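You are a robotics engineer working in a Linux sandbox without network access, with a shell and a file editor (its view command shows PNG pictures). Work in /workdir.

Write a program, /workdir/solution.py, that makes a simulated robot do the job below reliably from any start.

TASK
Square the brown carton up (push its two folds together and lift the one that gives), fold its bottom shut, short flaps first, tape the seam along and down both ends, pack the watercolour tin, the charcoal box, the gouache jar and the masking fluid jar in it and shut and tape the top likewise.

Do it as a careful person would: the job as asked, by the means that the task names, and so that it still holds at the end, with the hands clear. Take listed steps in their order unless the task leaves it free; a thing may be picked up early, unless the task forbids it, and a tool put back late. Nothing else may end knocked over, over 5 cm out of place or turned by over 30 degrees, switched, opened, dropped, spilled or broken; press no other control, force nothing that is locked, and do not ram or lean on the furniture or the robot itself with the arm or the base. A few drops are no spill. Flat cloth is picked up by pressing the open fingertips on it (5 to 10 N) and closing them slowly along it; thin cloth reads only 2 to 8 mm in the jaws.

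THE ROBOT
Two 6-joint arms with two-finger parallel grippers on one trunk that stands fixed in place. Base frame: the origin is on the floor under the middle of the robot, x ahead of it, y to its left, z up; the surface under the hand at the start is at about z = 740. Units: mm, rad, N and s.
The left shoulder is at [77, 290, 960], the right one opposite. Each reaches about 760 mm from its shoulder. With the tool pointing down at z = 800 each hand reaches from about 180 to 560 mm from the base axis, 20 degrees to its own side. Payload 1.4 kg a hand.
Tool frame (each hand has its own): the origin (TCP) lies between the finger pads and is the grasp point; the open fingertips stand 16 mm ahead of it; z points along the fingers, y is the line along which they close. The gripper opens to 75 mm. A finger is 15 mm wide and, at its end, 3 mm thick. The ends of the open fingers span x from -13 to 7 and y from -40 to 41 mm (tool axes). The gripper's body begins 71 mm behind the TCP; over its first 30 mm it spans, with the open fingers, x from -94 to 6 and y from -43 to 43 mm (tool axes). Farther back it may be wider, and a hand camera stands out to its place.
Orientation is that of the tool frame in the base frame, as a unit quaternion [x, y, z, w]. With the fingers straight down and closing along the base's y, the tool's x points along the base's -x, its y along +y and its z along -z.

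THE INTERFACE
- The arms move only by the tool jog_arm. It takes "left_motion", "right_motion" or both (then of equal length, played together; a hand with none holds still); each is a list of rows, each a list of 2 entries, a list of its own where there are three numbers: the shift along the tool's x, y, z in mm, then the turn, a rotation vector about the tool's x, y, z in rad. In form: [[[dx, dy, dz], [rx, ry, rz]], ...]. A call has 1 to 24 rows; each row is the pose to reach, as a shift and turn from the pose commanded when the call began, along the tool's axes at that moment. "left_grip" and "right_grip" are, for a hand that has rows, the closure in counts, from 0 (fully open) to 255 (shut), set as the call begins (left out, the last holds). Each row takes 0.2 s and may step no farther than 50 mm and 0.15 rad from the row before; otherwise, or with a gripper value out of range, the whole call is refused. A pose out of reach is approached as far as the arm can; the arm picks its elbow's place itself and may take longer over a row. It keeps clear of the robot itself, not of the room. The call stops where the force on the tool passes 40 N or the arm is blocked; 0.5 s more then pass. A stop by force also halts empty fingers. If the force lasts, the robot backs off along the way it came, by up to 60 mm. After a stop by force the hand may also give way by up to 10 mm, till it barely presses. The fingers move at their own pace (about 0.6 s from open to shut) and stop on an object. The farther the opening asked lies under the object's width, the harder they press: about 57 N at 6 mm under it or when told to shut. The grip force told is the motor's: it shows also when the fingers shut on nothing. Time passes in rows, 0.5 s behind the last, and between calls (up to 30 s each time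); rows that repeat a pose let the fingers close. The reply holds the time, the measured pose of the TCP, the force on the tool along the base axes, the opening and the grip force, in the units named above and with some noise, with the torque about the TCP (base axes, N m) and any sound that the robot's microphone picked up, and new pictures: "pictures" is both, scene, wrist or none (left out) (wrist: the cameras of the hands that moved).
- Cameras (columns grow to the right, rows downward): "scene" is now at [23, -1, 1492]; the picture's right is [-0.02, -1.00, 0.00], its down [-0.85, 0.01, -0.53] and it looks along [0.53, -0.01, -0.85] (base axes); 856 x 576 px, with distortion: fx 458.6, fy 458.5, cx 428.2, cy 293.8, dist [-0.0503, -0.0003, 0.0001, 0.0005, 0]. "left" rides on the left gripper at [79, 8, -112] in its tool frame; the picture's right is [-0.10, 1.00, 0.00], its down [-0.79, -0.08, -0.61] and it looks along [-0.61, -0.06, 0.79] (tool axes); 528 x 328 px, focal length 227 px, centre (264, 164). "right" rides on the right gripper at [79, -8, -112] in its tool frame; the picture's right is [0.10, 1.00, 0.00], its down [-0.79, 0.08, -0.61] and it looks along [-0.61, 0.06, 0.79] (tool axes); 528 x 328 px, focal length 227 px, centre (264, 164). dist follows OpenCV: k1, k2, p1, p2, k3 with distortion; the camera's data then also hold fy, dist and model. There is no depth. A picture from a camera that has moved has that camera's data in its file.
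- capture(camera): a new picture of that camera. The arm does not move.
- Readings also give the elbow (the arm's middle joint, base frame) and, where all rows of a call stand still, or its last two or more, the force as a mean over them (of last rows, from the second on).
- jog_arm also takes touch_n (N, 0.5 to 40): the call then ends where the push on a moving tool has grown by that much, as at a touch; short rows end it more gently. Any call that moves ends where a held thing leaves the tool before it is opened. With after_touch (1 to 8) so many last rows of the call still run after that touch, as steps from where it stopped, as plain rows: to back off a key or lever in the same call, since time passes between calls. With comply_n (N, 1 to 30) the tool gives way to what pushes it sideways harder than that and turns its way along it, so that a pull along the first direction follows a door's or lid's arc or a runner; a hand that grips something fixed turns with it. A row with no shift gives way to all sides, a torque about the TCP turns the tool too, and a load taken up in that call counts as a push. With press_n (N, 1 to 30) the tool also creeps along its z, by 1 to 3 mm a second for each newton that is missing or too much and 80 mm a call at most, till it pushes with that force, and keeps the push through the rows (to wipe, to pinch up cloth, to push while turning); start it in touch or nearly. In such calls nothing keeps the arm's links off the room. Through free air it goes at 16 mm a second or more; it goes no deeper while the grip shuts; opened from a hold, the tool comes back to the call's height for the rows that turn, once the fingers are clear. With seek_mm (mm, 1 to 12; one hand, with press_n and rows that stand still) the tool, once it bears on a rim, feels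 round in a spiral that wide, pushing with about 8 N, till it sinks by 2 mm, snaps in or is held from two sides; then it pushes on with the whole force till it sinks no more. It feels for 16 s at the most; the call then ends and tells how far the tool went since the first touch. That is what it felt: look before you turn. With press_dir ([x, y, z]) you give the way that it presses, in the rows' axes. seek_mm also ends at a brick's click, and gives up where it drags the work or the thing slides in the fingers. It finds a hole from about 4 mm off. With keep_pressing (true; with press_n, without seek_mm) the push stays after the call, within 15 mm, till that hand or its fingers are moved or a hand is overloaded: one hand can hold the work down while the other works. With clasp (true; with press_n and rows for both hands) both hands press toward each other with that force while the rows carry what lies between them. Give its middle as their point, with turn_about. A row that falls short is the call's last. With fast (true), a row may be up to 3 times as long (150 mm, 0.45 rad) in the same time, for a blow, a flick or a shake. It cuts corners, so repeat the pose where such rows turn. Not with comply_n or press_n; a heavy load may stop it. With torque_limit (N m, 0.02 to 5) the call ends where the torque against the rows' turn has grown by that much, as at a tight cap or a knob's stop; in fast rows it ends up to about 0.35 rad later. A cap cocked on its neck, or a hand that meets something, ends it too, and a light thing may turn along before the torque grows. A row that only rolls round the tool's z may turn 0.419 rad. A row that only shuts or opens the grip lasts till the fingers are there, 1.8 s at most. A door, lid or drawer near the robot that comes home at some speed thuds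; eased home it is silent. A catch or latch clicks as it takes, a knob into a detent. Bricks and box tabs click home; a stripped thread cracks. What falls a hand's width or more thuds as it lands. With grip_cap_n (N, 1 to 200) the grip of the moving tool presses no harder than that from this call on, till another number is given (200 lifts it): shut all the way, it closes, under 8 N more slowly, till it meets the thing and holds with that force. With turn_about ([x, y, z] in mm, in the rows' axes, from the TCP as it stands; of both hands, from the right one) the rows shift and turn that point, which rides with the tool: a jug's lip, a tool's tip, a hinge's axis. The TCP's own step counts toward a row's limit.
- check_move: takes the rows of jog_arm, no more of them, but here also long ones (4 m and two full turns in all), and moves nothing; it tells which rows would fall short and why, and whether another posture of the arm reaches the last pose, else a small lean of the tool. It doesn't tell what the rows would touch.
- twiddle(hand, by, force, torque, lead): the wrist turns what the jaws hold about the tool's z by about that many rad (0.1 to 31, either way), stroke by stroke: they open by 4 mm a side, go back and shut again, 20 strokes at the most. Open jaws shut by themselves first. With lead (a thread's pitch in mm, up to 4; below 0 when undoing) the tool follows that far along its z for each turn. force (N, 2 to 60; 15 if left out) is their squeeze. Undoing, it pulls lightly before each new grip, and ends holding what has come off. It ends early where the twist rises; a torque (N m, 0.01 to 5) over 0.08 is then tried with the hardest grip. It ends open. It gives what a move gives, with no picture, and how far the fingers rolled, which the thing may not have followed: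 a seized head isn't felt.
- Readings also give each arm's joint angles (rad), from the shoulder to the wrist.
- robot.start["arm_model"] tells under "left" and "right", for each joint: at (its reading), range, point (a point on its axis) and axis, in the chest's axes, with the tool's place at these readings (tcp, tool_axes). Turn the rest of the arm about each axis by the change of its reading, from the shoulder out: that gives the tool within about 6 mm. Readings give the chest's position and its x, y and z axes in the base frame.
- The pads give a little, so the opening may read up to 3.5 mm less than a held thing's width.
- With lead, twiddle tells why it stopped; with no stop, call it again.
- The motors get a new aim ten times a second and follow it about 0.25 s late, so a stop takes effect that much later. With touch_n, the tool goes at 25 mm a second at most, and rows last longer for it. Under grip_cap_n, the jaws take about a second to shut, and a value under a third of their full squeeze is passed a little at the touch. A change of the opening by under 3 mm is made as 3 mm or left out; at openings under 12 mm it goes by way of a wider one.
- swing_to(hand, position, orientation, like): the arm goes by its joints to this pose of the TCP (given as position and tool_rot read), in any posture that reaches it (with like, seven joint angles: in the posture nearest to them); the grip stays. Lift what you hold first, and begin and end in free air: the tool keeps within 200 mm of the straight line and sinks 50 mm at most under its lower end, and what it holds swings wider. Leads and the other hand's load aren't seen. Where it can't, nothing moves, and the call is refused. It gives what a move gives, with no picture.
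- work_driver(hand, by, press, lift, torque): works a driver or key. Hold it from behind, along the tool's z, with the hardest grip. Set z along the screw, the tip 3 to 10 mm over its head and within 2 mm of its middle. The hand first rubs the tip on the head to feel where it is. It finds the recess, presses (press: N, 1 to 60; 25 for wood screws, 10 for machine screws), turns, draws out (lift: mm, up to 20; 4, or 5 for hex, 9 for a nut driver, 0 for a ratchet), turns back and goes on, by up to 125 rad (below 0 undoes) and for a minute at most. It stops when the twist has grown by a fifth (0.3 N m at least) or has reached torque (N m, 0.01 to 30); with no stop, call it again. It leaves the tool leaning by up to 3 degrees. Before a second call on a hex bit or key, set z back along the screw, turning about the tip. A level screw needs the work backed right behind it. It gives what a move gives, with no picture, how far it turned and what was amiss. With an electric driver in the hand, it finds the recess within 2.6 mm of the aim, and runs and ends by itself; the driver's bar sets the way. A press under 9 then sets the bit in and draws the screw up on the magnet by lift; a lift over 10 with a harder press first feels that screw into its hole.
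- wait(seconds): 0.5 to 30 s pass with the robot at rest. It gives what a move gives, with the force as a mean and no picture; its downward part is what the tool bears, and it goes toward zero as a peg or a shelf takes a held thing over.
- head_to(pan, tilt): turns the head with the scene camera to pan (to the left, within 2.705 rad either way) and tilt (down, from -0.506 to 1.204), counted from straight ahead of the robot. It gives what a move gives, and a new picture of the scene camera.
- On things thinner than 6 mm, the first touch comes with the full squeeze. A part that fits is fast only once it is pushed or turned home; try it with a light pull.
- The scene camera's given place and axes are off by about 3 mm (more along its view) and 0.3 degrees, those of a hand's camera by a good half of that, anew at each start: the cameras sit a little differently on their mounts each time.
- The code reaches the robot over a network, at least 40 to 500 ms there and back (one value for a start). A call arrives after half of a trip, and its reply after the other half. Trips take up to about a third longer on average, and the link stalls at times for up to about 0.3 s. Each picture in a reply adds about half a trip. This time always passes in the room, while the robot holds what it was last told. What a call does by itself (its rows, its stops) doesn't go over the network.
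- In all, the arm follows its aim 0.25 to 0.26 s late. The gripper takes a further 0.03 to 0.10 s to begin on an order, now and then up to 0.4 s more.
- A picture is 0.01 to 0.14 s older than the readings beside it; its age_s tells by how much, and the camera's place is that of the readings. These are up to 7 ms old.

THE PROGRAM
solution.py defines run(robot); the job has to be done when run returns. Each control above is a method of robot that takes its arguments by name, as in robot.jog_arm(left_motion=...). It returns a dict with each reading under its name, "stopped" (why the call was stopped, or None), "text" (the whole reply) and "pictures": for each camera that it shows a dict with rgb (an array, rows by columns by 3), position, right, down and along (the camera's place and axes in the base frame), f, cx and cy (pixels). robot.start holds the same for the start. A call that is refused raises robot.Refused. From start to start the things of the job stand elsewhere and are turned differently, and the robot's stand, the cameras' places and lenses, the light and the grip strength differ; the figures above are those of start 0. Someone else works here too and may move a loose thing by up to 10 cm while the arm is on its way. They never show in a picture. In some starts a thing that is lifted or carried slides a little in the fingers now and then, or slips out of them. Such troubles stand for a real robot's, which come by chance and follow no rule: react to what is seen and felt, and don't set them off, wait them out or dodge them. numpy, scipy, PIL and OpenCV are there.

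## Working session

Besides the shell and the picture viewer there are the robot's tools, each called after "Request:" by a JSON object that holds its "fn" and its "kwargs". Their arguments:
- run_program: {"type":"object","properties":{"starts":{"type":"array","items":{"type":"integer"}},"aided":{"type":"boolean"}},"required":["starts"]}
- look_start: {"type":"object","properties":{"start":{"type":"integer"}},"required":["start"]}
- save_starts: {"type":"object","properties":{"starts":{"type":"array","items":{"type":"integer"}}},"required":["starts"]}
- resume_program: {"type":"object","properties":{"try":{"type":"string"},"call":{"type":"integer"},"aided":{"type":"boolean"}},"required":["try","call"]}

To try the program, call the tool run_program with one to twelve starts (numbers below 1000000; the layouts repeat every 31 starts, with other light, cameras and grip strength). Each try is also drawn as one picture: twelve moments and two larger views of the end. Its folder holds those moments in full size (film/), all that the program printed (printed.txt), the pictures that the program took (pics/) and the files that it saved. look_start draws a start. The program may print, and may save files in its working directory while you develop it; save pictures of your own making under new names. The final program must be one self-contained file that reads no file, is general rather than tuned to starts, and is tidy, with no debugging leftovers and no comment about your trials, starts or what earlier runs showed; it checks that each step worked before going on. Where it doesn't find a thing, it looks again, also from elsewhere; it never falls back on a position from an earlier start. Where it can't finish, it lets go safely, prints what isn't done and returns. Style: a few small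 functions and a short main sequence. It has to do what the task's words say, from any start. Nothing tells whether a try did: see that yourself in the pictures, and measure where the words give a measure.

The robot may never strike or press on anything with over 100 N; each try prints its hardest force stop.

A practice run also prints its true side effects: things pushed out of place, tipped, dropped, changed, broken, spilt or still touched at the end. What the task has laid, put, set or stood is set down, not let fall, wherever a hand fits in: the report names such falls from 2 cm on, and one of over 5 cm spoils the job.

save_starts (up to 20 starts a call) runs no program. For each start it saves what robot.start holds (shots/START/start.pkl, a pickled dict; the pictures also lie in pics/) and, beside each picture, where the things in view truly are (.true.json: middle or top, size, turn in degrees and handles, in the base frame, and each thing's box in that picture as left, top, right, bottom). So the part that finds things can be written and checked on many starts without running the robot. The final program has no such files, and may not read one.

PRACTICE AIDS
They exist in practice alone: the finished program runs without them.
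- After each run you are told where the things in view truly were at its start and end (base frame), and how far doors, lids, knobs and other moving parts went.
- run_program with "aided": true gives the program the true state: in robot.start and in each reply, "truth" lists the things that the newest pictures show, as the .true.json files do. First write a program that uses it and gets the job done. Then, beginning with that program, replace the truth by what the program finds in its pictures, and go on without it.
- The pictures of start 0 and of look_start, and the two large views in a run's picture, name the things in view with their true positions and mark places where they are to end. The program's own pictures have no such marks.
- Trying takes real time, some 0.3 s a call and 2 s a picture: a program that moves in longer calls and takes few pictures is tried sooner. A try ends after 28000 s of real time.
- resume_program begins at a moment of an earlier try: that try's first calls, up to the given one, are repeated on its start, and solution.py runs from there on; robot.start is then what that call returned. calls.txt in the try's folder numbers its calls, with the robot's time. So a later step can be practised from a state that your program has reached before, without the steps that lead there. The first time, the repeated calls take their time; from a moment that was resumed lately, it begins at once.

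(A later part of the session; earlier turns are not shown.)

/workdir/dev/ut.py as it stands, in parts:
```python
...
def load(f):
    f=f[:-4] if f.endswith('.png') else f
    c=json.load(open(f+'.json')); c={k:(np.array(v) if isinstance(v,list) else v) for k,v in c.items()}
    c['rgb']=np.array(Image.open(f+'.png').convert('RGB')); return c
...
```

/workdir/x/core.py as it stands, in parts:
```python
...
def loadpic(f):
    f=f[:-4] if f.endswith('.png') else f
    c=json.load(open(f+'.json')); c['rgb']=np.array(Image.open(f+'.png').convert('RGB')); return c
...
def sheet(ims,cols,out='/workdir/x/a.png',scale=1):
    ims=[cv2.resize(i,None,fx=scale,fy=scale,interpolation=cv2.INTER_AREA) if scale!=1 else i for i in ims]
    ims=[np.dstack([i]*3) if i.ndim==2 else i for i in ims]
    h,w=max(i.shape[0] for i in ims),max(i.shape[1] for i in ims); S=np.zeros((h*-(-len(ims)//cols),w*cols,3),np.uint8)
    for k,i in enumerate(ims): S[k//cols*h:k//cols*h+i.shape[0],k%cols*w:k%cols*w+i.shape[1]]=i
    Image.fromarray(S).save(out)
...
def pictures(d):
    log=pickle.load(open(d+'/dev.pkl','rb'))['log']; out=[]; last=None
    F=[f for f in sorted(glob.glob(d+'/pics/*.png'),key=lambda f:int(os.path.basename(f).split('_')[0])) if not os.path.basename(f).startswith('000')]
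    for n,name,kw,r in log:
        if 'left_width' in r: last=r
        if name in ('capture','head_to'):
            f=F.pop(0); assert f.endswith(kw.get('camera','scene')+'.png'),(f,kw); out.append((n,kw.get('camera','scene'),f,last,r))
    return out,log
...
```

Request:
{"fn": "run_program", "kwargs": {"starts": [0,5,8,20,22,26], "aided": true}}

```text
start 0: the program ran to its end; ended at 134 s after 69 calls; force stops 0; side effects: none; picture: runs/064_start0/film.png
truly, at the start (base frame, mm): watercolour tin middle [321.0, 81.0, 751.0], turned -179.0 degrees; brown carton inside top [519.0, -84.0, 813.0], turned -174.0 degrees; charcoal box middle [435.0, 134.0, 753.0], turned 112.0 degrees; gouache jar middle [561.0, 47.0, 761.0], turned -111.0 degrees; masking fluid jar middle [572.0, 207.0, 761.0], turned 158.0 degrees; brown carton right wall middle [354.0, -147.0, 744.0], turned to 2.0 degrees (shut 90.0, open 0.0); brown carton right bottom flap middle [346.0, -65.0, 744.0], turned to -0.0 degrees (shut 90.0, open 0.0); brown carton back wall middle [384.0, -144.0, 751.0], turned to 178.0 degrees (shut 90.0, open 0.0); brown carton back bottom flap middle [375.0, -58.0, 751.0], turned to 0.0 degrees (shut 90.0, open 0.0); brown carton right top flap middle [363.0, -229.0, 744.0], turned to -0.0 degrees (shut 90.0, open 0.0); brown carton back top flap middle [394.0, -229.0, 751.0], turned to 0.0 degrees (shut 90.0, open 0.0); brown carton front bottom flap middle [514.0, -43.0, 742.0], turned to 0.0 degrees (shut 90.0, open 0.0); brown carton left wall middle [553.0, -125.0, 748.0], turned to 2.0 degrees (shut 90.0, open 0.0); brown carton left bottom flap middle [544.0, -43.0, 748.0], turned to 0.0 degrees (shut 90.0, open 0.0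); brown carton front top flap middle [533.0, -214.0, 742.0], turned to 0.0 degrees (shut 90.0, open 0.0); brown carton left top flap middle [562.0, -207.0, 748.0], turned to 0.0 degrees (shut 90.0, open 0.0)
truly, at the end (base frame, mm): watercolour tin middle [311.0, 161.0, 751.0], turned -178.0 degrees; brown carton inside top [433.0, -75.0, 814.0], turned -135.0 degrees; charcoal box middle [435.0, 134.0, 753.0], turned 112.0 degrees; gouache jar middle [561.0, 47.0, 761.0], turned -111.0 degrees; masking fluid jar middle [572.0, 207.0, 761.0], turned 158.0 degrees; frame side middle [372.0, -754.0, 827.0], turned -90.0 degrees; frame side middle [372.0, -821.0, 827.0], turned 90.0 degrees; wooden holder middle [372.0, -788.0, 753.0], turned -90.0 degrees; red tape gun middle [466.0, -516.0, 769.0], turned 10.0 degrees; glazing sheet middle [525.0, -780.0, 808.0], turned -90.0 degrees
truly, parts that move: brown carton right wall turns from 90 (shut) to 0 (open) degrees: 2 at the start, 2 to 2 on the way, 2 at the end; brown carton right bottom flap turns from 90 (shut) to 0 (open) degrees: -0 at the start, -0.1 to -0 on the way, -0.1 at the end; brown carton back wall turns from 90 (shut) to 0 (open) degrees: 178 at the start, 178 to 178 on the way, 178 at the end; brown carton back bottom flap turns from 90 (shut) to 0 (open) degrees: 0 at the start, 0 to 0.6 on the way, 0.5 at the end; brown carton right top flap turns from 90 (shut) to 0 (open) degrees: -0 at the start, -0 to -0 on the way, -0 at the end; brown carton back top flap turns from 90 (shut) to 0 (open) degrees: 0 at the start, 0 to 0.5 on the way, 0.5 at the end; brown carton front bottom flap turns from 90 (shut) to 0 (open) degrees: 0 at the start, 0 to 0.1 on the way, -0 at the end; brown carton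 left wall turns from 90 (shut) to 0 (open) degrees: 2 at the start, 2 to 2 on the way, 2 at the end
survey ERRS cart -3,-5,-0 tape -3,-8,0 wate -3,-3,0 char -3,-4,-1 goua -2,-4,-0 mask -1,-4,-0
calib ERRS cart -1,-3,-0 tape -1,-5,-0 wate -0,-2,1 char -1,-1,-0 goua 0,-2,-0 mask 1,-1,-0
SNAP cal 25 t=49
cleared ERRS cart -1,-3,-0 tape -1,-5,-0 wate -2,-5,-0 char -1,-1,-0 goua 0,-2,-0 mask 1,-1,-0
SNAP clear 43 t=83
c ERRS cart -1,-3,-0
0 from [ 453.2 -138.9  -84.1] to [ 405.  -165.   -84.1] got [ 421.2 -154.9  -85. ] pitch [14]
c ERRS cart -1,-3,0
1 from [ 420.6 -157.8  -84.9] to [ 420.6 -157.8  -64.9] got [ 424.9 -153.6  -78. ] pitch [14]
c ERRS cart -0,-2,0
2 from [ 424.5 -155.7  -78. ] to [ 405. -165.  -38.] got [ 415.3 -156.3  -45. ] pitch [14, 14]
SNAP end 69 t=134
cpu 8 calls 69

start 5: the program ran to its end; ended at 164 s after 92 calls; force stops 0; side effects: none; picture: runs/064_start5/film.png
truly, at the start (base frame, mm): brown carton middle [383.0, -264.0, 742.0], turned -80.0 degrees; watercolour tin middle [323.0, 24.0, 751.0], turned 91.0 degrees; brown carton inside top [339.0, -271.0, 813.0], turned -80.0 degrees; charcoal box middle [575.0, 43.0, 753.0], turned -178.0 degrees; gouache jar middle [368.0, -81.0, 761.0], turned -96.0 degrees; masking fluid jar middle [270.0, -90.0, 761.0], turned 74.0 degrees; brown carton front bottom flap middle [298.0, -278.0, 742.0], turned to 0.0 degrees (shut 90.0, open 0.0); brown carton left bottom flap middle [297.0, -248.0, 748.0], turned to 0.0 degrees (shut 90.0, open 0.0); brown carton back bottom flap middle [322.0, -416.0, 751.0], turned to 0.0 degrees (shut 90.0, open 0.0); brown carton left wall middle [378.0, -234.0, 748.0], turned to 2.0 degrees (shut 90.0, open 0.0); brown carton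 back wall middle [407.0, -402.0, 751.0], turned to 178.0 degrees (shut 90.0, open 0.0); brown carton left top flap middle [459.0, -220.0, 748.0], turned to 0.0 degrees (shut 90.0, open 0.0); brown carton front top flap middle [468.0, -249.0, 742.0], turned to 0.0 degrees (shut 90.0, open 0.0); brown carton back top flap middle [492.0, -387.0, 751.0], turned to 0.0 degrees (shut 90.0, open 0.0); red tape gun middle [445.0, -637.0, 769.0], turned 3.0 degrees; carton leaflet middle [712.0, -334.0, 873.0], turned -95.0 degrees
truly, at the end (base frame, mm): brown carton middle [397.0, -104.0, 742.0], turned -87.0 degrees; watercolour tin middle [311.0, 96.0, 751.0], turned 90.0 degrees; brown carton inside top [352.0, -106.0, 813.0], turned -87.0 degrees; charcoal box middle [575.0, 43.0, 753.0], turned -178.0 degrees; gouache jar middle [470.0, 94.0, 761.0], turned -97.0 degrees; masking fluid jar middle [232.0, 24.0, 761.0], turned 74.0 degrees; red tape gun middle [445.0, -637.0, 769.0], turned 3.0 degrees; frame side middle [322.0, -854.0, 827.0], turned -90.0 degrees; frame side middle [322.0, -921.0, 827.0], turned 90.0 degrees; wooden holder middle [322.0, -888.0, 753.0], turned -90.0 degrees; brown carton back bottom flap middle [317.0, -248.0, 751.0], turned to 0.0 degrees (shut 90.0, open 0.0); glazing sheet middle [475.0, -880.0, 808.0], turned -90.0 degrees; brown carton back wall middle [403.0, -244.0, 751.0], turned to 178.0 degrees (shut 90.0, open 0.0)
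truly, parts that move: brown carton front bottom flap turns from 90 (shut) to 0 (open) degrees: 0 at the start, 0 to 0.1 on the way, 0.1 at the end; brown carton left bottom flap turns from 90 (shut) to 0 (open) degrees: 0 at the start, 0 to 0 on the way, 0 at the end; brown carton back bottom flap turns from 90 (shut) to 0 (open) degrees: 0 at the start, 0 to 0 on the way, 0 at the end; brown carton left wall turns from 90 (shut) to 0 (open) degrees: 2 at the start, 2 to 2 on the way, 2 at the end; brown carton back wall turns from 90 (shut) to 0 (open) degrees: 178 at the start, 178 to 178 on the way, 178 at the end; brown carton left top flap turns from 90 (shut) to 0 (open) degrees: 0 at the start, 0 to 0 on the way, 0 at the end; brown carton front top flap turns from 90 (shut) to 0 (open) degrees: 0 at the start, 0 to 0 on the way, 0 at the end; brown carton back top flap turns from 90 (shut) to 0 (open) degrees: 0 at the start, 0 to 0 on the way, 0 at the end
survey ERRS cart -7,-1,-1 tape -8,2,-1 wate -5,-2,-0 char -7,-4,-0 goua -5,-1,-0 mask -5,-1,-0
calib ERRS cart -6,-5,-1 tape -6,-7,-1 wate -4,-1,-1 char -7,-2,-0 goua -4,-1,-0 mask -4,-2,-0
SNAP cal 22 t=40
cleared ERRS cart -6,-5,-1 tape -6,-7,-1 wate -4,0,0 char -7,-2,-0 goua -3,2,-0 mask -5,0,-0
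SNAP clear 66 t=111
c ERRS cart -6,-5,-1
0 from [ 389.3 -336.7    9.3] to [ 405.  -165.     9.3] got [ 397.3 -187.3   -3. ] pitch [14]
c ERRS cart -5,-3,0
1 from [ 392.5 -189.8   -3. ] to [ 392.5 -189.8   17. ] got [ 396.5 -186.5   -2. ] pitch [14]
c ERRS cart -5,-4,-1
2 from [ 391.3 -190.1   -2.6] to [ 405.  -165.    12.4] got [ 400.6 -173.5    3. ] pitch [14, 14]
SNAP end 92 t=164
cpu 11 calls 92

start 8: the program ran to its end; ended at 171 s after 80 calls; force stops 0; side effects: none; picture: runs/064_start8/film.png
truly, at the start (base frame, mm): watercolour tin middle [426.0, -52.0, 751.0], turned -84.0 degrees; brown carton inside top [552.0, -171.0, 813.0], turned -152.0 degrees; charcoal box middle [491.0, 69.0, 753.0], turned -146.0 degrees; gouache jar middle [673.0, -51.0, 761.0], turned -110.0 degrees; masking fluid jar middle [639.0, 26.0, 761.0], turned 14.0 degrees; brown carton back bottom flap middle [409.0, -200.0, 751.0], turned to 0.0 degrees (shut 90.0, open 0.0); brown carton back wall middle [450.0, -276.0, 751.0], turned to 178.0 degrees (shut 90.0, open 0.0); brown carton back top flap middle [490.0, -352.0, 751.0], turned to 0.0 degrees (shut 90.0, open 0.0); brown carton front bottom flap middle [533.0, -134.0, 742.0], turned to 0.0 degrees (shut 90.0, open 0.0); brown carton left bottom flap middle [561.0, -123.0, 748.0], turned to 0.0 degrees (shut 90.0, open 0.0); brown carton left wall middle [600.0, -196.0, 748.0], turned to 2.0 degrees (shut 90.0, open 0.0); brown carton left top flap middle [639.0, -269.0, 748.0], turned to 0.0 degrees (shut 90.0, open 0.0)
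truly, at the end (base frame, mm): watercolour tin middle [619.0, 101.0, 751.0], turned -84.0 degrees; brown carton inside top [414.0, -80.0, 814.0], turned -115.0 degrees; charcoal box middle [482.0, 97.0, 753.0], turned -101.0 degrees; gouache jar middle [673.0, -51.0, 761.0], turned -110.0 degrees; masking fluid jar middle [639.0, 26.0, 761.0], turned 14.0 degrees; red tape gun middle [535.0, -634.0, 769.0], turned 8.0 degrees; frame side middle [472.0, -854.0, 827.0], turned -90.0 degrees; brown carton right bottom flap middle [306.0, -217.0, 744.0], turned to -0.4 degrees (shut 90.0, open 0.0)
truly, parts that move: brown carton back bottom flap turns from 90 (shut) to 0 (open) degrees: 0 at the start, 0 to 0.9 on the way, 0.9 at the end; brown carton back wall turns from 90 (shut) to 0 (open) degrees: 178 at the start, 178 to 178 on the way, 178 at the end; brown carton back top flap turns from 90 (shut) to 0 (open) degrees: 0 at the start, 0 to 0.5 on the way, 0.5 at the end; brown carton front bottom flap turns from 90 (shut) to 0 (open) degrees: 0 at the start, 0 to 0.1 on the way, 0.1 at the end; brown carton left bottom flap turns from 90 (shut) to 0 (open) degrees: 0 at the start, 0 to 0 on the way, 0 at the end; brown carton left wall turns from 90 (shut) to 0 (open) degrees: 2 at the start, 2 to 2 on the way, 2 at the end; brown carton left top flap turns from 90 (shut) to 0 (open) degrees: 0 at the start, 0 to 0 on the way, 0 at the end; brown carton right bottom flap turns from 90 (shut) to 0 (open) degrees: -0 at the start, -0.4 to -0 on the way, -0.4 at the end
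survey ERRS cart 5,2,0 tape 9,1,0 wate 3,0,0 char 3,-0,-0 goua 4,1,-0 mask 5,1,0
calib ERRS cart 4,-0,1 tape 9,-3,1 wate 2,0,1 char 1,0,0 goua 3,1,-0 mask 3,1,0
SNAP cal 23 t=45
cleared ERRS cart 4,-0,1 tape 9,-3,1 wate 8,7,1 char 17,-1,0 goua 3,1,-0 mask 3,1,0
SNAP clear 54 t=110
c ERRS cart 4,0,0
0 from [ 515.3 -243.4  -61.7] to [ 422.  -165.   -61.7] got [ 438.1 -176.9  -63. ] pitch [14]
c ERRS cart 1,0,-1
1 from [ 439.3 -176.7  -63.5] to [ 439.3 -176.7  -43.5] got [ 439.2 -175.6  -59. ] pitch [14]
c ERRS cart 1,0,-1
2 from [ 440.2 -175.6  -59.6] to [ 422.  -165.   -19.6] got [ 425.2 -162.5  -25. ] pitch [25, 14]
SNAP end 80 t=170
cpu 9 calls 80

start 20: the program ran to its end; ended at 229 s after 111 calls; force stops 0; side effects: none; picture: runs/064_start20/film.png
truly, at the start (base frame, mm): brown carton middle [432.0, -230.0, 742.0], turned -90.0 degrees; watercolour tin middle [477.0, -48.0, 751.0], turned 78.0 degrees; brown carton inside top [387.0, -230.0, 813.0], turned -90.0 degrees; charcoal box middle [352.0, 55.0, 753.0], turned -1.0 degrees; gouache jar middle [583.0, -108.0, 761.0], turned 179.0 degrees; masking fluid jar middle [314.0, -47.0, 761.0], turned 114.0 degrees; brown carton left bottom flap middle [350.0, -200.0, 748.0], turned to 0.0 degrees (shut 90.0, open 0.0); brown carton front bottom flap middle [346.0, -230.0, 742.0], turned to 0.0 degrees (shut 90.0, open 0.0); brown carton left wall middle [432.0, -200.0, 748.0], turned to 2.0 degrees (shut 90.0, open 0.0); brown carton back bottom flap middle [346.0, -370.0, 751.0], turned to 0.0 degrees (shut 90.0, open 0.0); brown carton back wall middle [432.0, -370.0, 751.0], turned to 178.0 degrees (shut 90.0, open 0.0); brown carton left top flap middle [514.0, -200.0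, 748.0], turned to 0.0 degrees (shut 90.0, open 0.0); brown carton front top flap middle [518.0, -230.0, 742.0], turned to 0.0 degrees (shut 90.0, open 0.0); brown carton back top flap middle [518.0, -370.0, 751.0], turned to 0.0 degrees (shut 90.0, open 0.0)
truly, at the end (base frame, mm): brown carton middle [395.0, -105.0, 742.0], turned -85.0 degrees; watercolour tin middle [580.0, 58.0, 751.0], turned 76.0 degrees; brown carton inside top [351.0, -109.0, 813.0], turned -85.0 degrees; charcoal box middle [339.0, 82.0, 753.0], turned -69.0 degrees; gouache jar middle [605.0, -62.0, 761.0], turned 180.0 degrees; masking fluid jar middle [472.0, 92.0, 761.0], turned 113.0 degrees; red tape gun middle [466.0, -616.0, 769.0], turned 10.0 degrees; frame side middle [372.0, -854.0, 827.0], turned -90.0 degrees; frame side middle [372.0, -921.0, 827.0], turned 90.0 degrees; wooden holder middle [372.0, -888.0, 753.0], turned -90.0 degrees; brown carton back bottom flap middle [322.0, -252.0, 751.0], turned to 0.0 degrees (shut 90.0, open 0.0)
truly, parts that move: brown carton left bottom flap turns from 90 (shut) to 0 (open) degrees: 0 at the start, 0 to 0 on the way, 0 at the end; brown carton front bottom flap turns from 90 (shut) to 0 (open) degrees: 0 at the start, 0 to 0.1 on the way, 0.1 at the end; brown carton left wall turns from 90 (shut) to 0 (open) degrees: 2 at the start, 2 to 2 on the way, 2 at the end; brown carton back bottom flap turns from 90 (shut) to 0 (open) degrees: 0 at the start, 0 to 0 on the way, 0 at the end; brown carton back wall turns from 90 (shut) to 0 (open) degrees: 178 at the start, 178 to 178 on the way, 178 at the end; brown carton left top flap turns from 90 (shut) to 0 (open) degrees: 0 at the start, 0 to 0 on the way, 0 at the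 end; brown carton front top flap turns from 90 (shut) to 0 (open) degrees: 0 at the start, 0 to 0.1 on the way, 0.1 at the end; brown carton back top flap turns from 90 (shut) to 0 (open) degrees: 0 at the start, 0 to 0 on the way, 0 at the end
survey ERRS cart 1,-1,-0 tape 2,-2,0 wate -1,0,-1 char -0,-0,-0 goua 1,0,-0 mask 1,0,-0
calib ERRS cart 2,-2,0 tape 6,-7,0 wate 1,-1,-1 char 1,-0,0 goua 2,-1,-0 mask 1,-1,-0
SNAP cal 24 t=47
cleared ERRS cart 2,-2,0 tape 6,-7,0 wate 5,2,1 char 6,2,1 goua -4,2,-0 mask 1,4,-0
SNAP clear 85 t=169
c ERRS cart 3,-3,-0
0 from [ 434.7 -303.1   -0.1] to [ 405.  -165.    -0.1] got [ 405.7 -188.7   -5. ] pitch [14]
c ERRS cart 2,-2,0
1 from [ 407.5 -190.6   -5. ] to [ 407.5 -190.6   15. ] got [ 406.3 -189.3   -3. ] pitch [14]
c ERRS cart 1,-2,-1
2 from [ 407.5 -191.2   -3.6] to [ 405.  -165.    11.4] got [ 401.9 -174.8    5. ] pitch [14, 14]
SNAP end 111 t=228
cpu 12 calls 111

start 22: the program ran to its end; ended at 84 s after 46 calls; force stops 0; side effects: none; picture: runs/064_start22/film.png
truly, at the start (base frame, mm): watercolour tin middle [430.0, -40.0, 751.0], turned 110.0 degrees; brown carton inside top [472.0, -252.0, 813.0], turned -99.0 degrees; charcoal box middle [424.0, 65.0, 753.0], turned 76.0 degrees; gouache jar middle [679.0, -34.0, 761.0], turned 64.0 degrees; masking fluid jar middle [593.0, -72.0, 761.0], turned 43.0 degrees; brown carton front bottom flap middle [431.0, -246.0, 742.0], turned to 0.0 degrees (shut 90.0, open 0.0); brown carton back bottom flap middle [410.0, -384.0, 751.0], turned to 0.0 degrees (shut 90.0, open 0.0); brown carton left bottom flap middle [439.0, -217.0, 748.0], turned to 0.0 degrees (shut 90.0, open 0.0); brown carton left wall middle [520.0, -229.0, 748.0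], turned to 2.0 degrees (shut 90.0, open 0.0); brown carton back wall middle [495.0, -397.0, 751.0], turned to 178.0 degrees (shut 90.0, open 0.0); brown carton left top flap middle [602.0, -241.0, 748.0], turned to 0.0 degrees (shut 90.0, open 0.0); brown carton front top flap middle [601.0, -272.0, 742.0], turned to 0.0 degrees (shut 90.0, open 0.0); brown carton back top flap middle [581.0, -410.0, 751.0], turned to 0.0 degrees (shut 90.0, open 0.0)
truly, at the end (base frame, mm): brown carton middle [516.0, -259.0, 742.0], turned -99.0 degrees; watercolour tin middle [460.0, -41.0, 751.0], turned 104.0 degrees; brown carton inside top [472.0, -252.0, 813.0], turned -99.0 degrees; charcoal box middle [441.0, 93.0, 753.0], turned 76.0 degrees; gouache jar middle [679.0, -34.0, 761.0], turned 64.0 degrees; masking fluid jar middle [593.0, -72.0, 761.0], turned 43.0 degrees; brown carton left wall middle [520.0, -229.0, 748.0], turned to 2.0 degrees (shut 90.0, open 0.0); brown carton left bottom flap middle [439.0, -217.0, 748.0], turned to 0.0 degrees (shut 90.0, open 0.0); brown carton left top flap middle [602.0, -241.0, 748.0], turned to 0.0 degrees (shut 90.0, open 0.0); brown carton front bottom flap middle [431.0, -246.0, 742.0], turned to 0.0 degrees (shut 90.0, open 0.0); brown carton front top flap middle [601.0, -272.0, 742.0], turned to 0.0 degrees (shut 90.0, open 0.0); brown carton back bottom flap middle [410.0, -384.0, 751.0], turned to 0.0 degrees (shut 90.0, open 0.0); carton leaflet middle [867.0, -197.0, 873.0], turned -82.0 degrees; brown carton back wall middle [495.0, -397.0, 751.0], turned to 178.0 degrees (shut 90.0, open 0.0); frame side middle [472.0, -854.0, 827.0], turned -90.0 degrees; brown carton back top flap middle [581.0, -410.0,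 751.0], turned to 0.0 degrees (shut 90.0, open 0.0)
truly, parts that move: brown carton front bottom flap turns from 90 (shut) to 0 (open) degrees: 0 at the start, 0 to 0 on the way, 0 at the end; brown carton back bottom flap turns from 90 (shut) to 0 (open) degrees: 0 at the start, 0 to 0 on the way, 0 at the end; brown carton left bottom flap turns from 90 (shut) to 0 (open) degrees: 0 at the start, 0 to 0 on the way, 0 at the end; brown carton left wall turns from 90 (shut) to 0 (open) degrees: 2 at the start, 2 to 2 on the way, 2 at the end; brown carton back wall turns from 90 (shut) to 0 (open) degrees: 178 at the start, 178 to 178 on the way, 178 at the end; brown carton left top flap turns from 90 (shut) to 0 (open) degrees: 0 at the start, 0 to 0 on the way, 0 at the end; brown carton front top flap turns from 90 (shut) to 0 (open) degrees: 0 at the start, 0 to 0 on the way, 0 at the end; brown carton back top flap turns from 90 (shut) to 0 (open) degrees: 0 at the start, 0 to 0 on the way, 0 at the end
survey ERRS cart 2,4,0 tape 2,5,0 wate 1,4,0 char 1,4,0 goua 3,4,-0 mask 3,3,-0
calib ERRS cart 1,-1,0 tape 4,-3,0 wate 2,3,0 char 2,2,0 goua 4,1,-0 mask 3,1,-0
SNAP cal 22 t=41
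ERR Trouble('a move ended early: stopped in row 4 (left hand): the held thing left the tool; the commanded pose is now the measured one') ['experiment:1116', 'clear:963', 'move_item:950', 'put:932', 'travel:398', 'follow:406', 'move:372', 'send:366']
cpu 9 calls 46

start 26: the program ran to its end; ended at 128 s after 65 calls; force stops 0; side effects: none; picture: runs/064_start26/film.png
truly, at the start (base frame, mm): watercolour tin middle [426.0, 112.0, 751.0], turned 55.0 degrees; brown carton inside top [481.0, -69.0, 813.0], turned -121.0 degrees; charcoal box middle [302.0, 169.0, 753.0], turned -164.0 degrees; gouache jar middle [584.0, 148.0, 761.0], turned -58.0 degrees; masking fluid jar middle [407.0, 220.0, 761.0], turned 148.0 degrees; brown carton back bottom flap middle [374.0, -168.0, 751.0], turned to 0.0 degrees (shut 90.0, open 0.0); brown carton right bottom flap middle [362.0, -196.0, 744.0], turned to -0.0 degrees (shut 90.0, open 0.0); brown carton front bottom flap middle [445.0, -48.0, 742.0], turned to 0.0 degrees (shut 90.0, open 0.0); brown carton left bottom flap middle [464.0, -24.0, 748.0], turned to 0.0 degrees (shut 90.0, open 0.0); brown carton back wall middle [449.0, -212.0, 751.0], turned to 178.0 degrees (shut 90.0, open 0.0); brown carton left wall middle [535.0, -66.0, 748.0], turned to 2.0 degrees (shut 90.0, open 0.0); brown carton back top flap middle [523.0, -256.0, 751.0], turned to 0.0 degrees (shut 90.0, open 0.0); brown carton front top flap middle [594.0, -136.0, 742.0], turned to 0.0 degrees (shut 90.0, open 0.0); brown carton left top flap middle [606.0, -108.0, 748.0], turned to 0.0 degrees (shut 90.0, open 0.0); red tape gun middle [444.0, -459.0, 769.0], turned 1.0 degrees
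truly, at the end (base frame, mm): brown carton middle [413.0, -37.0, 742.0], turned -91.0 degrees; watercolour tin middle [444.0, 139.0, 751.0], turned 78.0 degrees; brown carton inside top [368.0, -35.0, 813.0], turned -91.0 degrees; charcoal box middle [302.0, 169.0, 753.0], turned -164.0 degrees; gouache jar middle [584.0, 148.0, 761.0], turned -58.0 degrees; masking fluid jar middle [407.0, 220.0, 761.0], turned 148.0 degrees; frame side middle [372.0, -704.0, 827.0], turned -90.0 degrees; frame side middle [372.0, -771.0, 827.0], turned 90.0 degrees; wooden holder middle [372.0, -737.0, 753.0], turned -90.0 degrees; red tape gun middle [444.0, -459.0, 769.0], turned 1.0 degrees; glazing sheet middle [525.0, -730.0, 808.0], turned -90.0 degrees; small picture middle [585.0, -730.0, 808.0], turned -90.0 degrees; slotted stand middle [557.0, -730.0, 754.0], turned -90.0 degrees
truly, parts that move: brown carton back bottom flap turns from 90 (shut) to 0 (open) degrees: 0 at the start, 0 to 0 on the way, 0 at the end; brown carton right bottom flap turns from 90 (shut) to 0 (open) degrees: -0 at the start, -0 to 0.1 on the way, 0.1 at the end; brown carton front bottom flap turns from 90 (shut) to 0 (open) degrees: 0 at the start, 0 to 0.1 on the way, 0.1 at the end; brown carton left bottom flap turns from 90 (shut) to 0 (open) degrees: 0 at the start, 0 to 0.3 on the way, 0.3 at the end; brown carton back wall turns from 90 (shut) to 0 (open) degrees: 178 at the start, 178 to 178 on the way, 178 at the end; brown carton left wall turns from 90 (shut) to 0 (open) degrees: 2 at the start, 2 to 2 on the way, 2 at the end; brown carton back top flap turns from 90 (shut) to 0 (open) degrees: 0 at the start, 0 to 0 on the way, 0 at the end; brown carton front top flap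 turns from 90 (shut) to 0 (open) degrees: 0 at the start, 0 to 0.1 on the way, 0.1 at the end
survey ERRS cart -0,2,0 tape -0,1,1 wate -2,2,0 char -3,2,0 goua -0,3,-0 mask -1,3,-0
calib ERRS cart 1,2,0 tape 1,-0,1 wate -1,5,0 char -2,4,1 goua -2,4,-0 mask -0,6,-0
SNAP cal 24 t=45
cleared ERRS cart 1,2,0 tape 1,-0,1 wate -5,5,-0 char -2,4,1 goua -2,4,-0 mask -0,6,-0
SNAP clear 41 t=78
c ERRS cart 1,3,0
0 from [ 484.2 -149.5  -30.6] to [ 405.  -110.   -30.6] got [ 422.3 -114.8  -27. ] pitch [14]
c ERRS cart -1,2,-1
1 from [ 421.2 -112.4  -27.7] to [ 421.2 -112.4   -7.7] got [ 422.2 -114.5  -25. ] pitch [14]
c ERRS cart -1,2,-0
2 from [ 421.2 -112.3  -25.4] to [ 405. -110.    0.] got [ 411.8 -105.8   -1. ] pitch [14, 14]
SNAP end 65 t=128
cpu 8 calls 65
```

```bash
cd /workdir/x; cat > lg.py <<'E'
# lg.py RUN_startN from to : calls with readings
import sys,pickle,numpy as np
L=pickle.load(open(f'/workdir/runs/{sys.argv[1]}/dev.pkl','rb'))['log']
a,b=int(sys.argv[2]),int(sys.argv[3]); I=lambda v:','.join('%d'%round(x) for x in v)
for n,name,kw,r in L:
    if a<=n<=b:
        o=f'{n} {name} {kw or ""}'
        if 'clock' in r: o+=f" t{r['clock']:.0f}"+''.join(f" | {h[0]} {I(r[h+'_position'])} F {I(r[h+'_contact_force'])} w{r[h+'_width']:.1f} g{r[h+'_grip_force']:.0f}" for h in ('left','right') if h+'_position' in r and (len(sys.argv)<5 or h[0] in sys.argv[4]))
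        print(o,r.get('heard') or '',r.get('stopped') or '')
E
python3 lg.py 064_start22 36 46 l; python3 - <<'E'
from core import *
P,log=pictures('/workdir/runs/064_start22')
print(log[-1][3].keys())
sheet([loadpic(f)['rgb'] for n,c,f,_,_ in P[-4:]],2)
E
```

```text
36 jog_arm  t67 | l 444,85,824 F 1,0,-1 w74.9 g0  
37 jog_arm {'left_grip': 0, 'right_grip': 0} t72 | l 415,-51,819 F 2,-2,0 w74.9 g0  
38 capture {'camera': 'left'}  
39 capture {'camera': 'scene'}  
40 jog_arm  t75 | l 427,-49,793 F 0,-1,1 w74.9 g0  
41 jog_arm  t76 | l 427,-47,792 F 2,-2,0 w74.9 g0  
42 jog_arm  t78 | l 429,-47,764 F -1,0,4 w74.6 g0  
43 jog_arm  t79 | l 436,-52,766 F -2,2,0 w74.9 g0  
44 jog_arm {'left_grip': 255} t80 | l 437,-52,766 F -3,2,2 w49.7 g54  
45 jog_arm  t82 | l 432,-44,783 F 0,0,-3 w49.7 g54  
46 jog_arm  t84 | l 545,-17,862 F 0,0,0 w0.0 g39  stopped in row 4 (left hand): the held thing left the tool; the commanded pose is now the measured one
dict_keys(['stopped', 'clock', 'left_position', 'left_tool_rot', 'left_contact_force', 'left_moment', 'left_width', 'left_grip_force', 'left_joint angles', 'left_elbow', 'right_position', 'right_tool_rot', 'right_contact_force', 'right_moment', 'right_width', 'right_grip_force', 'right_joint angles', 'right_elbow', "left joints allow a turn about the tool's z of", 'chest position', 'chest axes', 'head pan, tilt', 'stopped in row 4 (left hand)', 'truth'])
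```

View /workdir/x/a.png

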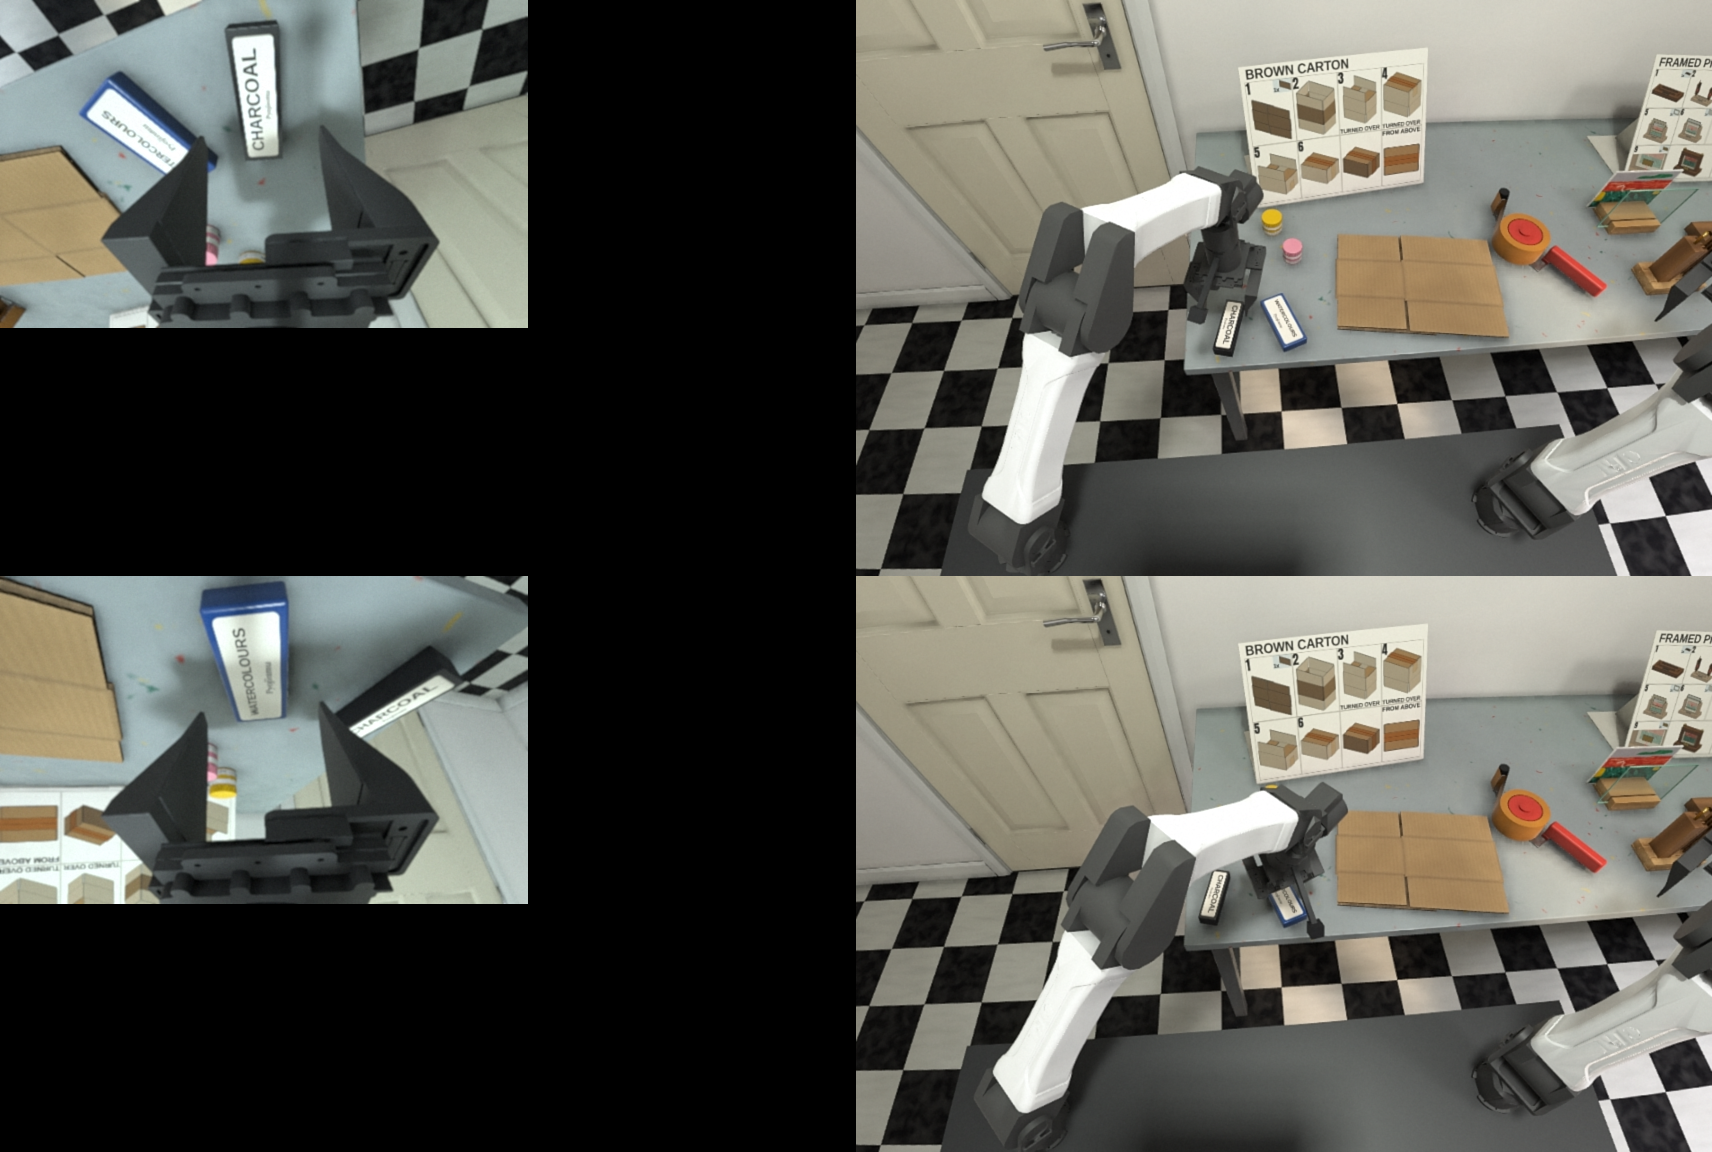

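```bash
cd /workdir
tail -n 22 runs/013_*/printed.txt | cut -c1-230; for r in 014 015 016; do echo == $r; cut -c1-230 runs/${r}_*/printed.txt | tail -n 24; done; grep -n "def tip" -A3 dev/lib1.py dev/lib0.py; cat dev/e7.py
```

```text
30 #25 | l p 418,46,760 off 1,-11,4 deg -2,-1,-1 F 3,28,2 w 0.0 | r p 375,-285,761 off 2,9,1 deg 2,0,0 F -6,-27,1 w 0.0
    b_f:0 btf:0 bw:178 f_f:0 ftf:0 l_f:0 ltf:0 lw:2 [358.0, -47.0, 814.0] -97.0
lift #26 | l p 418,46,760 off 1,-11,4 deg -2,-1,-1 F 4,27,1 w 0.0 | r p 377,-284,771 off 4,10,1 deg 2,0,0 F -4,-26,-1 w 0.0
    b_f:0 btf:0 bw:177 f_f:0 ftf:0 l_f:0 ltf:0 lw:2 [359.0, -45.0, 816.0] -97.0
V3 #34 | l p 418,63,757 off 1,3,5 deg 0,1,1 F 0,3,7 w 0.0 | r p 368,-305,754 off -4,1,-3 deg 0,1,0 F 2,-2,-2 w 0.0
10 #36 | l p 416,57,759 off -1,-4,6 deg -1,1,0 F 0,8,5 w 0.0 | r p 367,-298,757 off -5,9,-1 deg 1,1,0 F -1,-8,-2 w 0.0
    b_f:0 btf:0 bw:178 f_f:0 ftf:0 l_f:0 ltf:0 lw:2 [359.0, -45.0, 814.0] -97.0
20 #38 | l p 393,16,773 off -25,-45,21 deg -8,1,-6 F -1,0,1 w 0.0 | r p 365,-256,788 off -8,51,31 deg 13,5,-2 F 1,-1,0 w 0.0
    b_f:0 btf:0 bw:178 f_f:0 ftf:0 l_f:0 ltf:0 lw:2 [360.0, -34.0, 813.0] -97.0
30 #40 | l p 377,-5,788 off -40,-65,35 deg -13,3,-9 F -1,0,0 w 0.0 | r p 363,-235,809 off -10,72,52 deg 19,8,-3 F 0,0,-1 w 0.0
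    b_f:0 btf:0 bw:178 f_f:0 ftf:0 l_f:0 ltf:0 lw:2 [360.0, -34.0, 813.0] -97.0
lift #41 | l p 377,-5,788 off -41,-66,36 deg -13,3,-9 F -1,0,1 w 0.0 | r p 360,-234,816 off -13,73,48 deg 20,10,-4 F 1,-1,-1 w 0.0
    b_f:0 btf:0 bw:178 f_f:0 ftf:0 l_f:0 ltf:0 lw:2 [360.0, -34.0, 813.0] -97.0
V4 #49 | l p 420,66,759 off 2,-1,1 deg 0,-1,0 F -1,2,1 w 0.0 | r p 375,-290,760 off 2,0,-1 deg 0,0,0 F 1,-1,-1 w 0.0
10 #51 | l p 419,60,760 off 2,-6,2 deg -1,-1,0 F -1,10,1 w 0.0 | r p 375,-286,762 off 1,4,0 deg 0,0,0 F 0,-9,-1 w 0.0
    b_f:0 btf:0 bw:178 f_f:0 ftf:0 l_f:0 ltf:0 lw:2 [360.0, -35.0, 813.0] -97.0
20 #53 | l p 419,56,762 off 1,-10,3 deg -2,-1,0 F 0,18,2 w 0.0 | r p 374,-284,763 off 0,6,1 deg 1,0,0 F 0,-18,0 w 0.0
    b_f:0 btf:0 bw:178 f_f:0 ftf:0 l_f:0 ltf:0 lw:2 [360.0, -35.0, 813.0] -97.0
30 #55 | l p 418,53,762 off 0,-13,3 deg -2,-1,0 F 0,28,1 w 0.0 | r p 373,-282,763 off -1,8,2 deg 1,1,0 F -2,-29,0 w 0.0
    b_f:0 btf:0 bw:177 f_f:0 ftf:0 l_f:0 ltf:0 lw:2 [360.0, -35.0, 813.0] -97.0
lift #56 | l p 418,53,762 off 0,-13,4 deg -2,-1,0 F -1,27,1 w 0.0 | r p 370,-280,776 off -4,10,4 deg 1,2,0 F -2,-28,0 w 0.0
    b_f:0 btf:0 bw:172 f_f:0 ftf:0 l_f:0 ltf:0 lw:7 r_f:0 [359.0, -34.0, 813.0] -98.0
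== 014
14 #57 | l p 417,52,761 off -1,-1,-1 deg -1,0,0 F -2,16,-1 w 0.0 | r p 371,-287,789 off 2,-1,0 deg 0,0,0 F -1,-14,0 w 0.0
    b_f:0 btf:0 bw:166 f_f:0 ftf:0 l_f:0 ltf:0 lw:13 r_f:0 [358.0, -40.0, 813.0] -97.0
25 #58 | l p 416,58,761 off -2,5,-1 deg 1,1,0 F -2,8,0 w 0.0 | r p 375,-283,814 off 4,-6,-1 deg -1,-1,0 F -1,-8,0 w 0.0
    b_f:0 btf:0 bw:168 f_f:0 ftf:0 l_f:0 ltf:0 lw:11 r_f:0 [358.0, -31.0, 822.0] -96.0
40 #59 | l p 418,68,760 off 0,14,-2 deg 3,0,0 F 4,4,0 w 0.0 | r p 379,-267,847 off 5,-10,2 deg -2,-2,0 F 0,-9,1 w 0.0
    b_f:0 btf:0 bw:170 f_f:0 ftf:0 l_f:0 ltf:0 lw:9 r_f:0 [361.0, -13.0, 832.0] -96.0
60 #60 | l p 420,82,758 off 1,26,-3 deg 6,0,1 F 2,7,4 w 0.0 | r p 382,-241,877 off 3,-20,1 deg -3,-1,-1 F -2,-10,1 w 0.0
    b_f:0 btf:0 bw:163 f_f:0 ftf:0 l_f:0 ltf:0 lw:17 r_f:0 rtf:0 [363.0, 4.0, 836.0] -96.0
80 #61 | l p 420,70,755 off 2,12,-5 deg 3,0,1 F 1,4,2 w 0.0 | r p 388,-182,891 off 3,-5,0 deg -1,-1,0 F 1,-2,0 w 0.0
    b_f:0 btf:0 bw:104 ftf:0 l_f:0 ltf:0 lw:75 r_f:0 rtf:0 rw:75 [359.0, -32.0, 813.0] -97.0
95 #62 | l p 421,71,754 off 2,11,-4 deg 3,0,1 F 1,5,4 w 0.0 | r p 393,-142,894 off 3,0,5 deg 1,0,0 F -3,-1,3 w 0.0
    b_f:0 btf:0 bw:87 ftf:0 l_f:0 ltf:0 lw:92 r_f:0 rtf:0 rw:92 [359.0, -33.0, 814.0] -97.0
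110 #63 | l p 421,66,754 off 1,5,-2 deg 2,0,0 F 1,2,2 w 0.0 | r p 397,-106,886 off 2,3,7 deg 2,0,0 F -2,-1,2 w 0.0
    b_f:0 btf:0 bw:68 ftf:0 l_f:0 ltf:0 lw:111 r_f:0 rtf:0 rw:111 [360.0, -41.0, 815.0] -97.0
    b_f:0 btf:0 bw:126 f_f:0 ftf:0 l_f:0 ltf:0 lw:53 r_f:0 rtf:0 [359.0, -43.0, 815.0] -97.0
    b_f:0 btf:0 bw:126 f_f:0 ftf:0 l_f:0 ltf:0 lw:53 r_f:0 rtf:0 [358.0, -43.0, 816.0] -97.0
== 015
124 #64 | l p 421,66,755 off 2,5,-1 deg 1,0,1 F 0,2,1 w 0.0 | r p 403,-86,873 off 4,5,15 deg 3,-1,0 F -1,0,5 w 0.0
    b_f:0 btf:0 bw:55 f_f:0 l_f:0 ltf:4 lw:124 r_f:0 rtf:0 rw:124 [358.0, -47.0, 818.0] -98.0
    b_f:0 btf:0 bw:56 f_f:0 l_f:0 ltf:1 lw:123 r_f:0 rtf:0 rw:123 [358.0, -44.0, 813.0] -98.0
150 #66 | l p 435,189,935 off 0,-1,-1 deg 0,0,0 F 0,-1,-1 w 0.0 | r p 410,-45,851 off 7,11,34 deg 6,-1,1 F -2,-4,12 w 0.0
    b_f:0 btf:0 bw:45 f_f:0 l_f:0 ltf:1 lw:135 r_f:0 rtf:0 rw:135 [364.0, -27.0, 813.0] -98.0
back #67 | l p 435,190,935 off 0,-1,0 deg 0,0,0 F 0,-1,-1 w 0.0 | r p 389,-194,889 off 4,7,20 deg 5,-1,-1 F 0,-1,8 w 0.0
    b_f:0 btf:0 bw:101 f_f:0 l_f:0 ltf:1 lw:78 r_f:0 rtf:0 rw:78 [357.0, -49.0, 813.0] -96.0
    b_f:0 btf:0 bw:102 f_f:0 l_f:0 ltf:1 lw:77 r_f:0 rtf:0 rw:77 [357.0, -49.0, 813.0] -96.0
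    b_f:0 btf:0 bw:102 f_f:0 l_f:0 ltf:1 lw:77 r_f:0 rtf:0 rw:77 [357.0, -47.0, 813.0] -97.0
== 016
(10, 10) #67 | l p 435,189,935 off 0,-1,-1 deg 0,1,0 F 0,-1,-1 w 0.0 | r p 413,-54,865 off 5,2,3 deg 1,-1,0 F 1,0,-1 w 0.0
    b_f:0 btf:0 bw:51 f_f:0 l_f:0 ltf:1 lw:128 r_f:0 rtf:0 rw:128 [367.0, -23.0, 813.0] -97.0
(20, 20) #68 | l p 435,190,935 off 0,-1,0 deg 0,0,0 F 0,0,-2 w 0.0 | r p 413,-63,874 off 6,2,3 deg 0,-1,0 F 2,0,0 w 0.0
    b_f:0 btf:0 bw:57 f_f:0 l_f:0 ltf:1 lw:122 r_f:0 rtf:0 rw:122 None None
(30, 35) #69 | l p 435,190,935 off 0,-1,0 deg 0,0,0 F 0,-1,-1 w 0.0 | r p 408,-76,885 off 2,-1,-2 deg 0,0,-1 F 0,0,-1 w 0.0
    b_f:0 btf:0 bw:65 f_f:0 l_f:0 ltf:1 lw:114 r_f:0 rtf:0 rw:114 None None
(45, 50) #70 | l p 435,190,935 off 0,-1,0 deg 0,0,0 F -1,0,-1 w 0.0 | r p 404,-91,898 off 0,-2,-3 deg 0,0,0 F 0,-1,-1 w 0.0
    b_f:0 btf:0 bw:92 f_f:0 l_f:0 ltf:1 lw:87 r_f:0 rtf:0 rw:87 None None
(60, 65) #71 | l p 435,190,935 off 0,-1,0 deg 0,0,0 F 0,-1,-1 w 0.0 | r p 401,-105,914 off 0,0,-3 deg 0,0,0 F 0,0,-2 w 0.0
    b_f:0 btf:0 bw:94 f_f:0 l_f:0 ltf:1 lw:85 r_f:0 rtf:0 rw:85 None None
(80, 90) #72 | l p 436,190,936 off 0,0,0 deg 0,0,0 F 0,-1,-1 w 0.0 | r p 399,-126,939 off 0,-1,-3 deg 0,0,0 F 0,1,-2 w 0.0
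    b_f:0 btf:0 bw:94 f_f:0 l_f:0 ltf:1 lw:85 r_f:0 rtf:0 rw:85 None None
    b_f:0 btf:0 bw:94 f_f:0 l_f:0 ltf:1 lw:85 r_f:0 rtf:0 rw:85 None None
dev/lib1.py:196:def tip(p, R):
dev/lib1.py-197-    return pose(p - 16 * R[:, 2], R)
dev/lib1.py-198-
dev/lib1.py-199-

def frame(g):
    t = g.things['brown carton']
    yaw=np.radians(t['yaw']); a=-np.array([np.cos(yaw),np.sin(yaw),0]); b=np.array([-np.sin(yaw),np.cos(yaw),0])
    return np.array([*t['centre'][:2],740.]),a,b

def main(g):
    O,a,b=frame(g)
    P=g.pose('right')
    for d in ((10,10),(20,20),(30,35),(45,50),(60,65),(80,90)):
        g.move(right=pose(-a*d[0]+UP*d[1])@P,step=15,pictures='scene'); g.show(d); g.angles()
    g.call('wait',seconds=20); g.call('capture',camera='scene'); g.angles()
```

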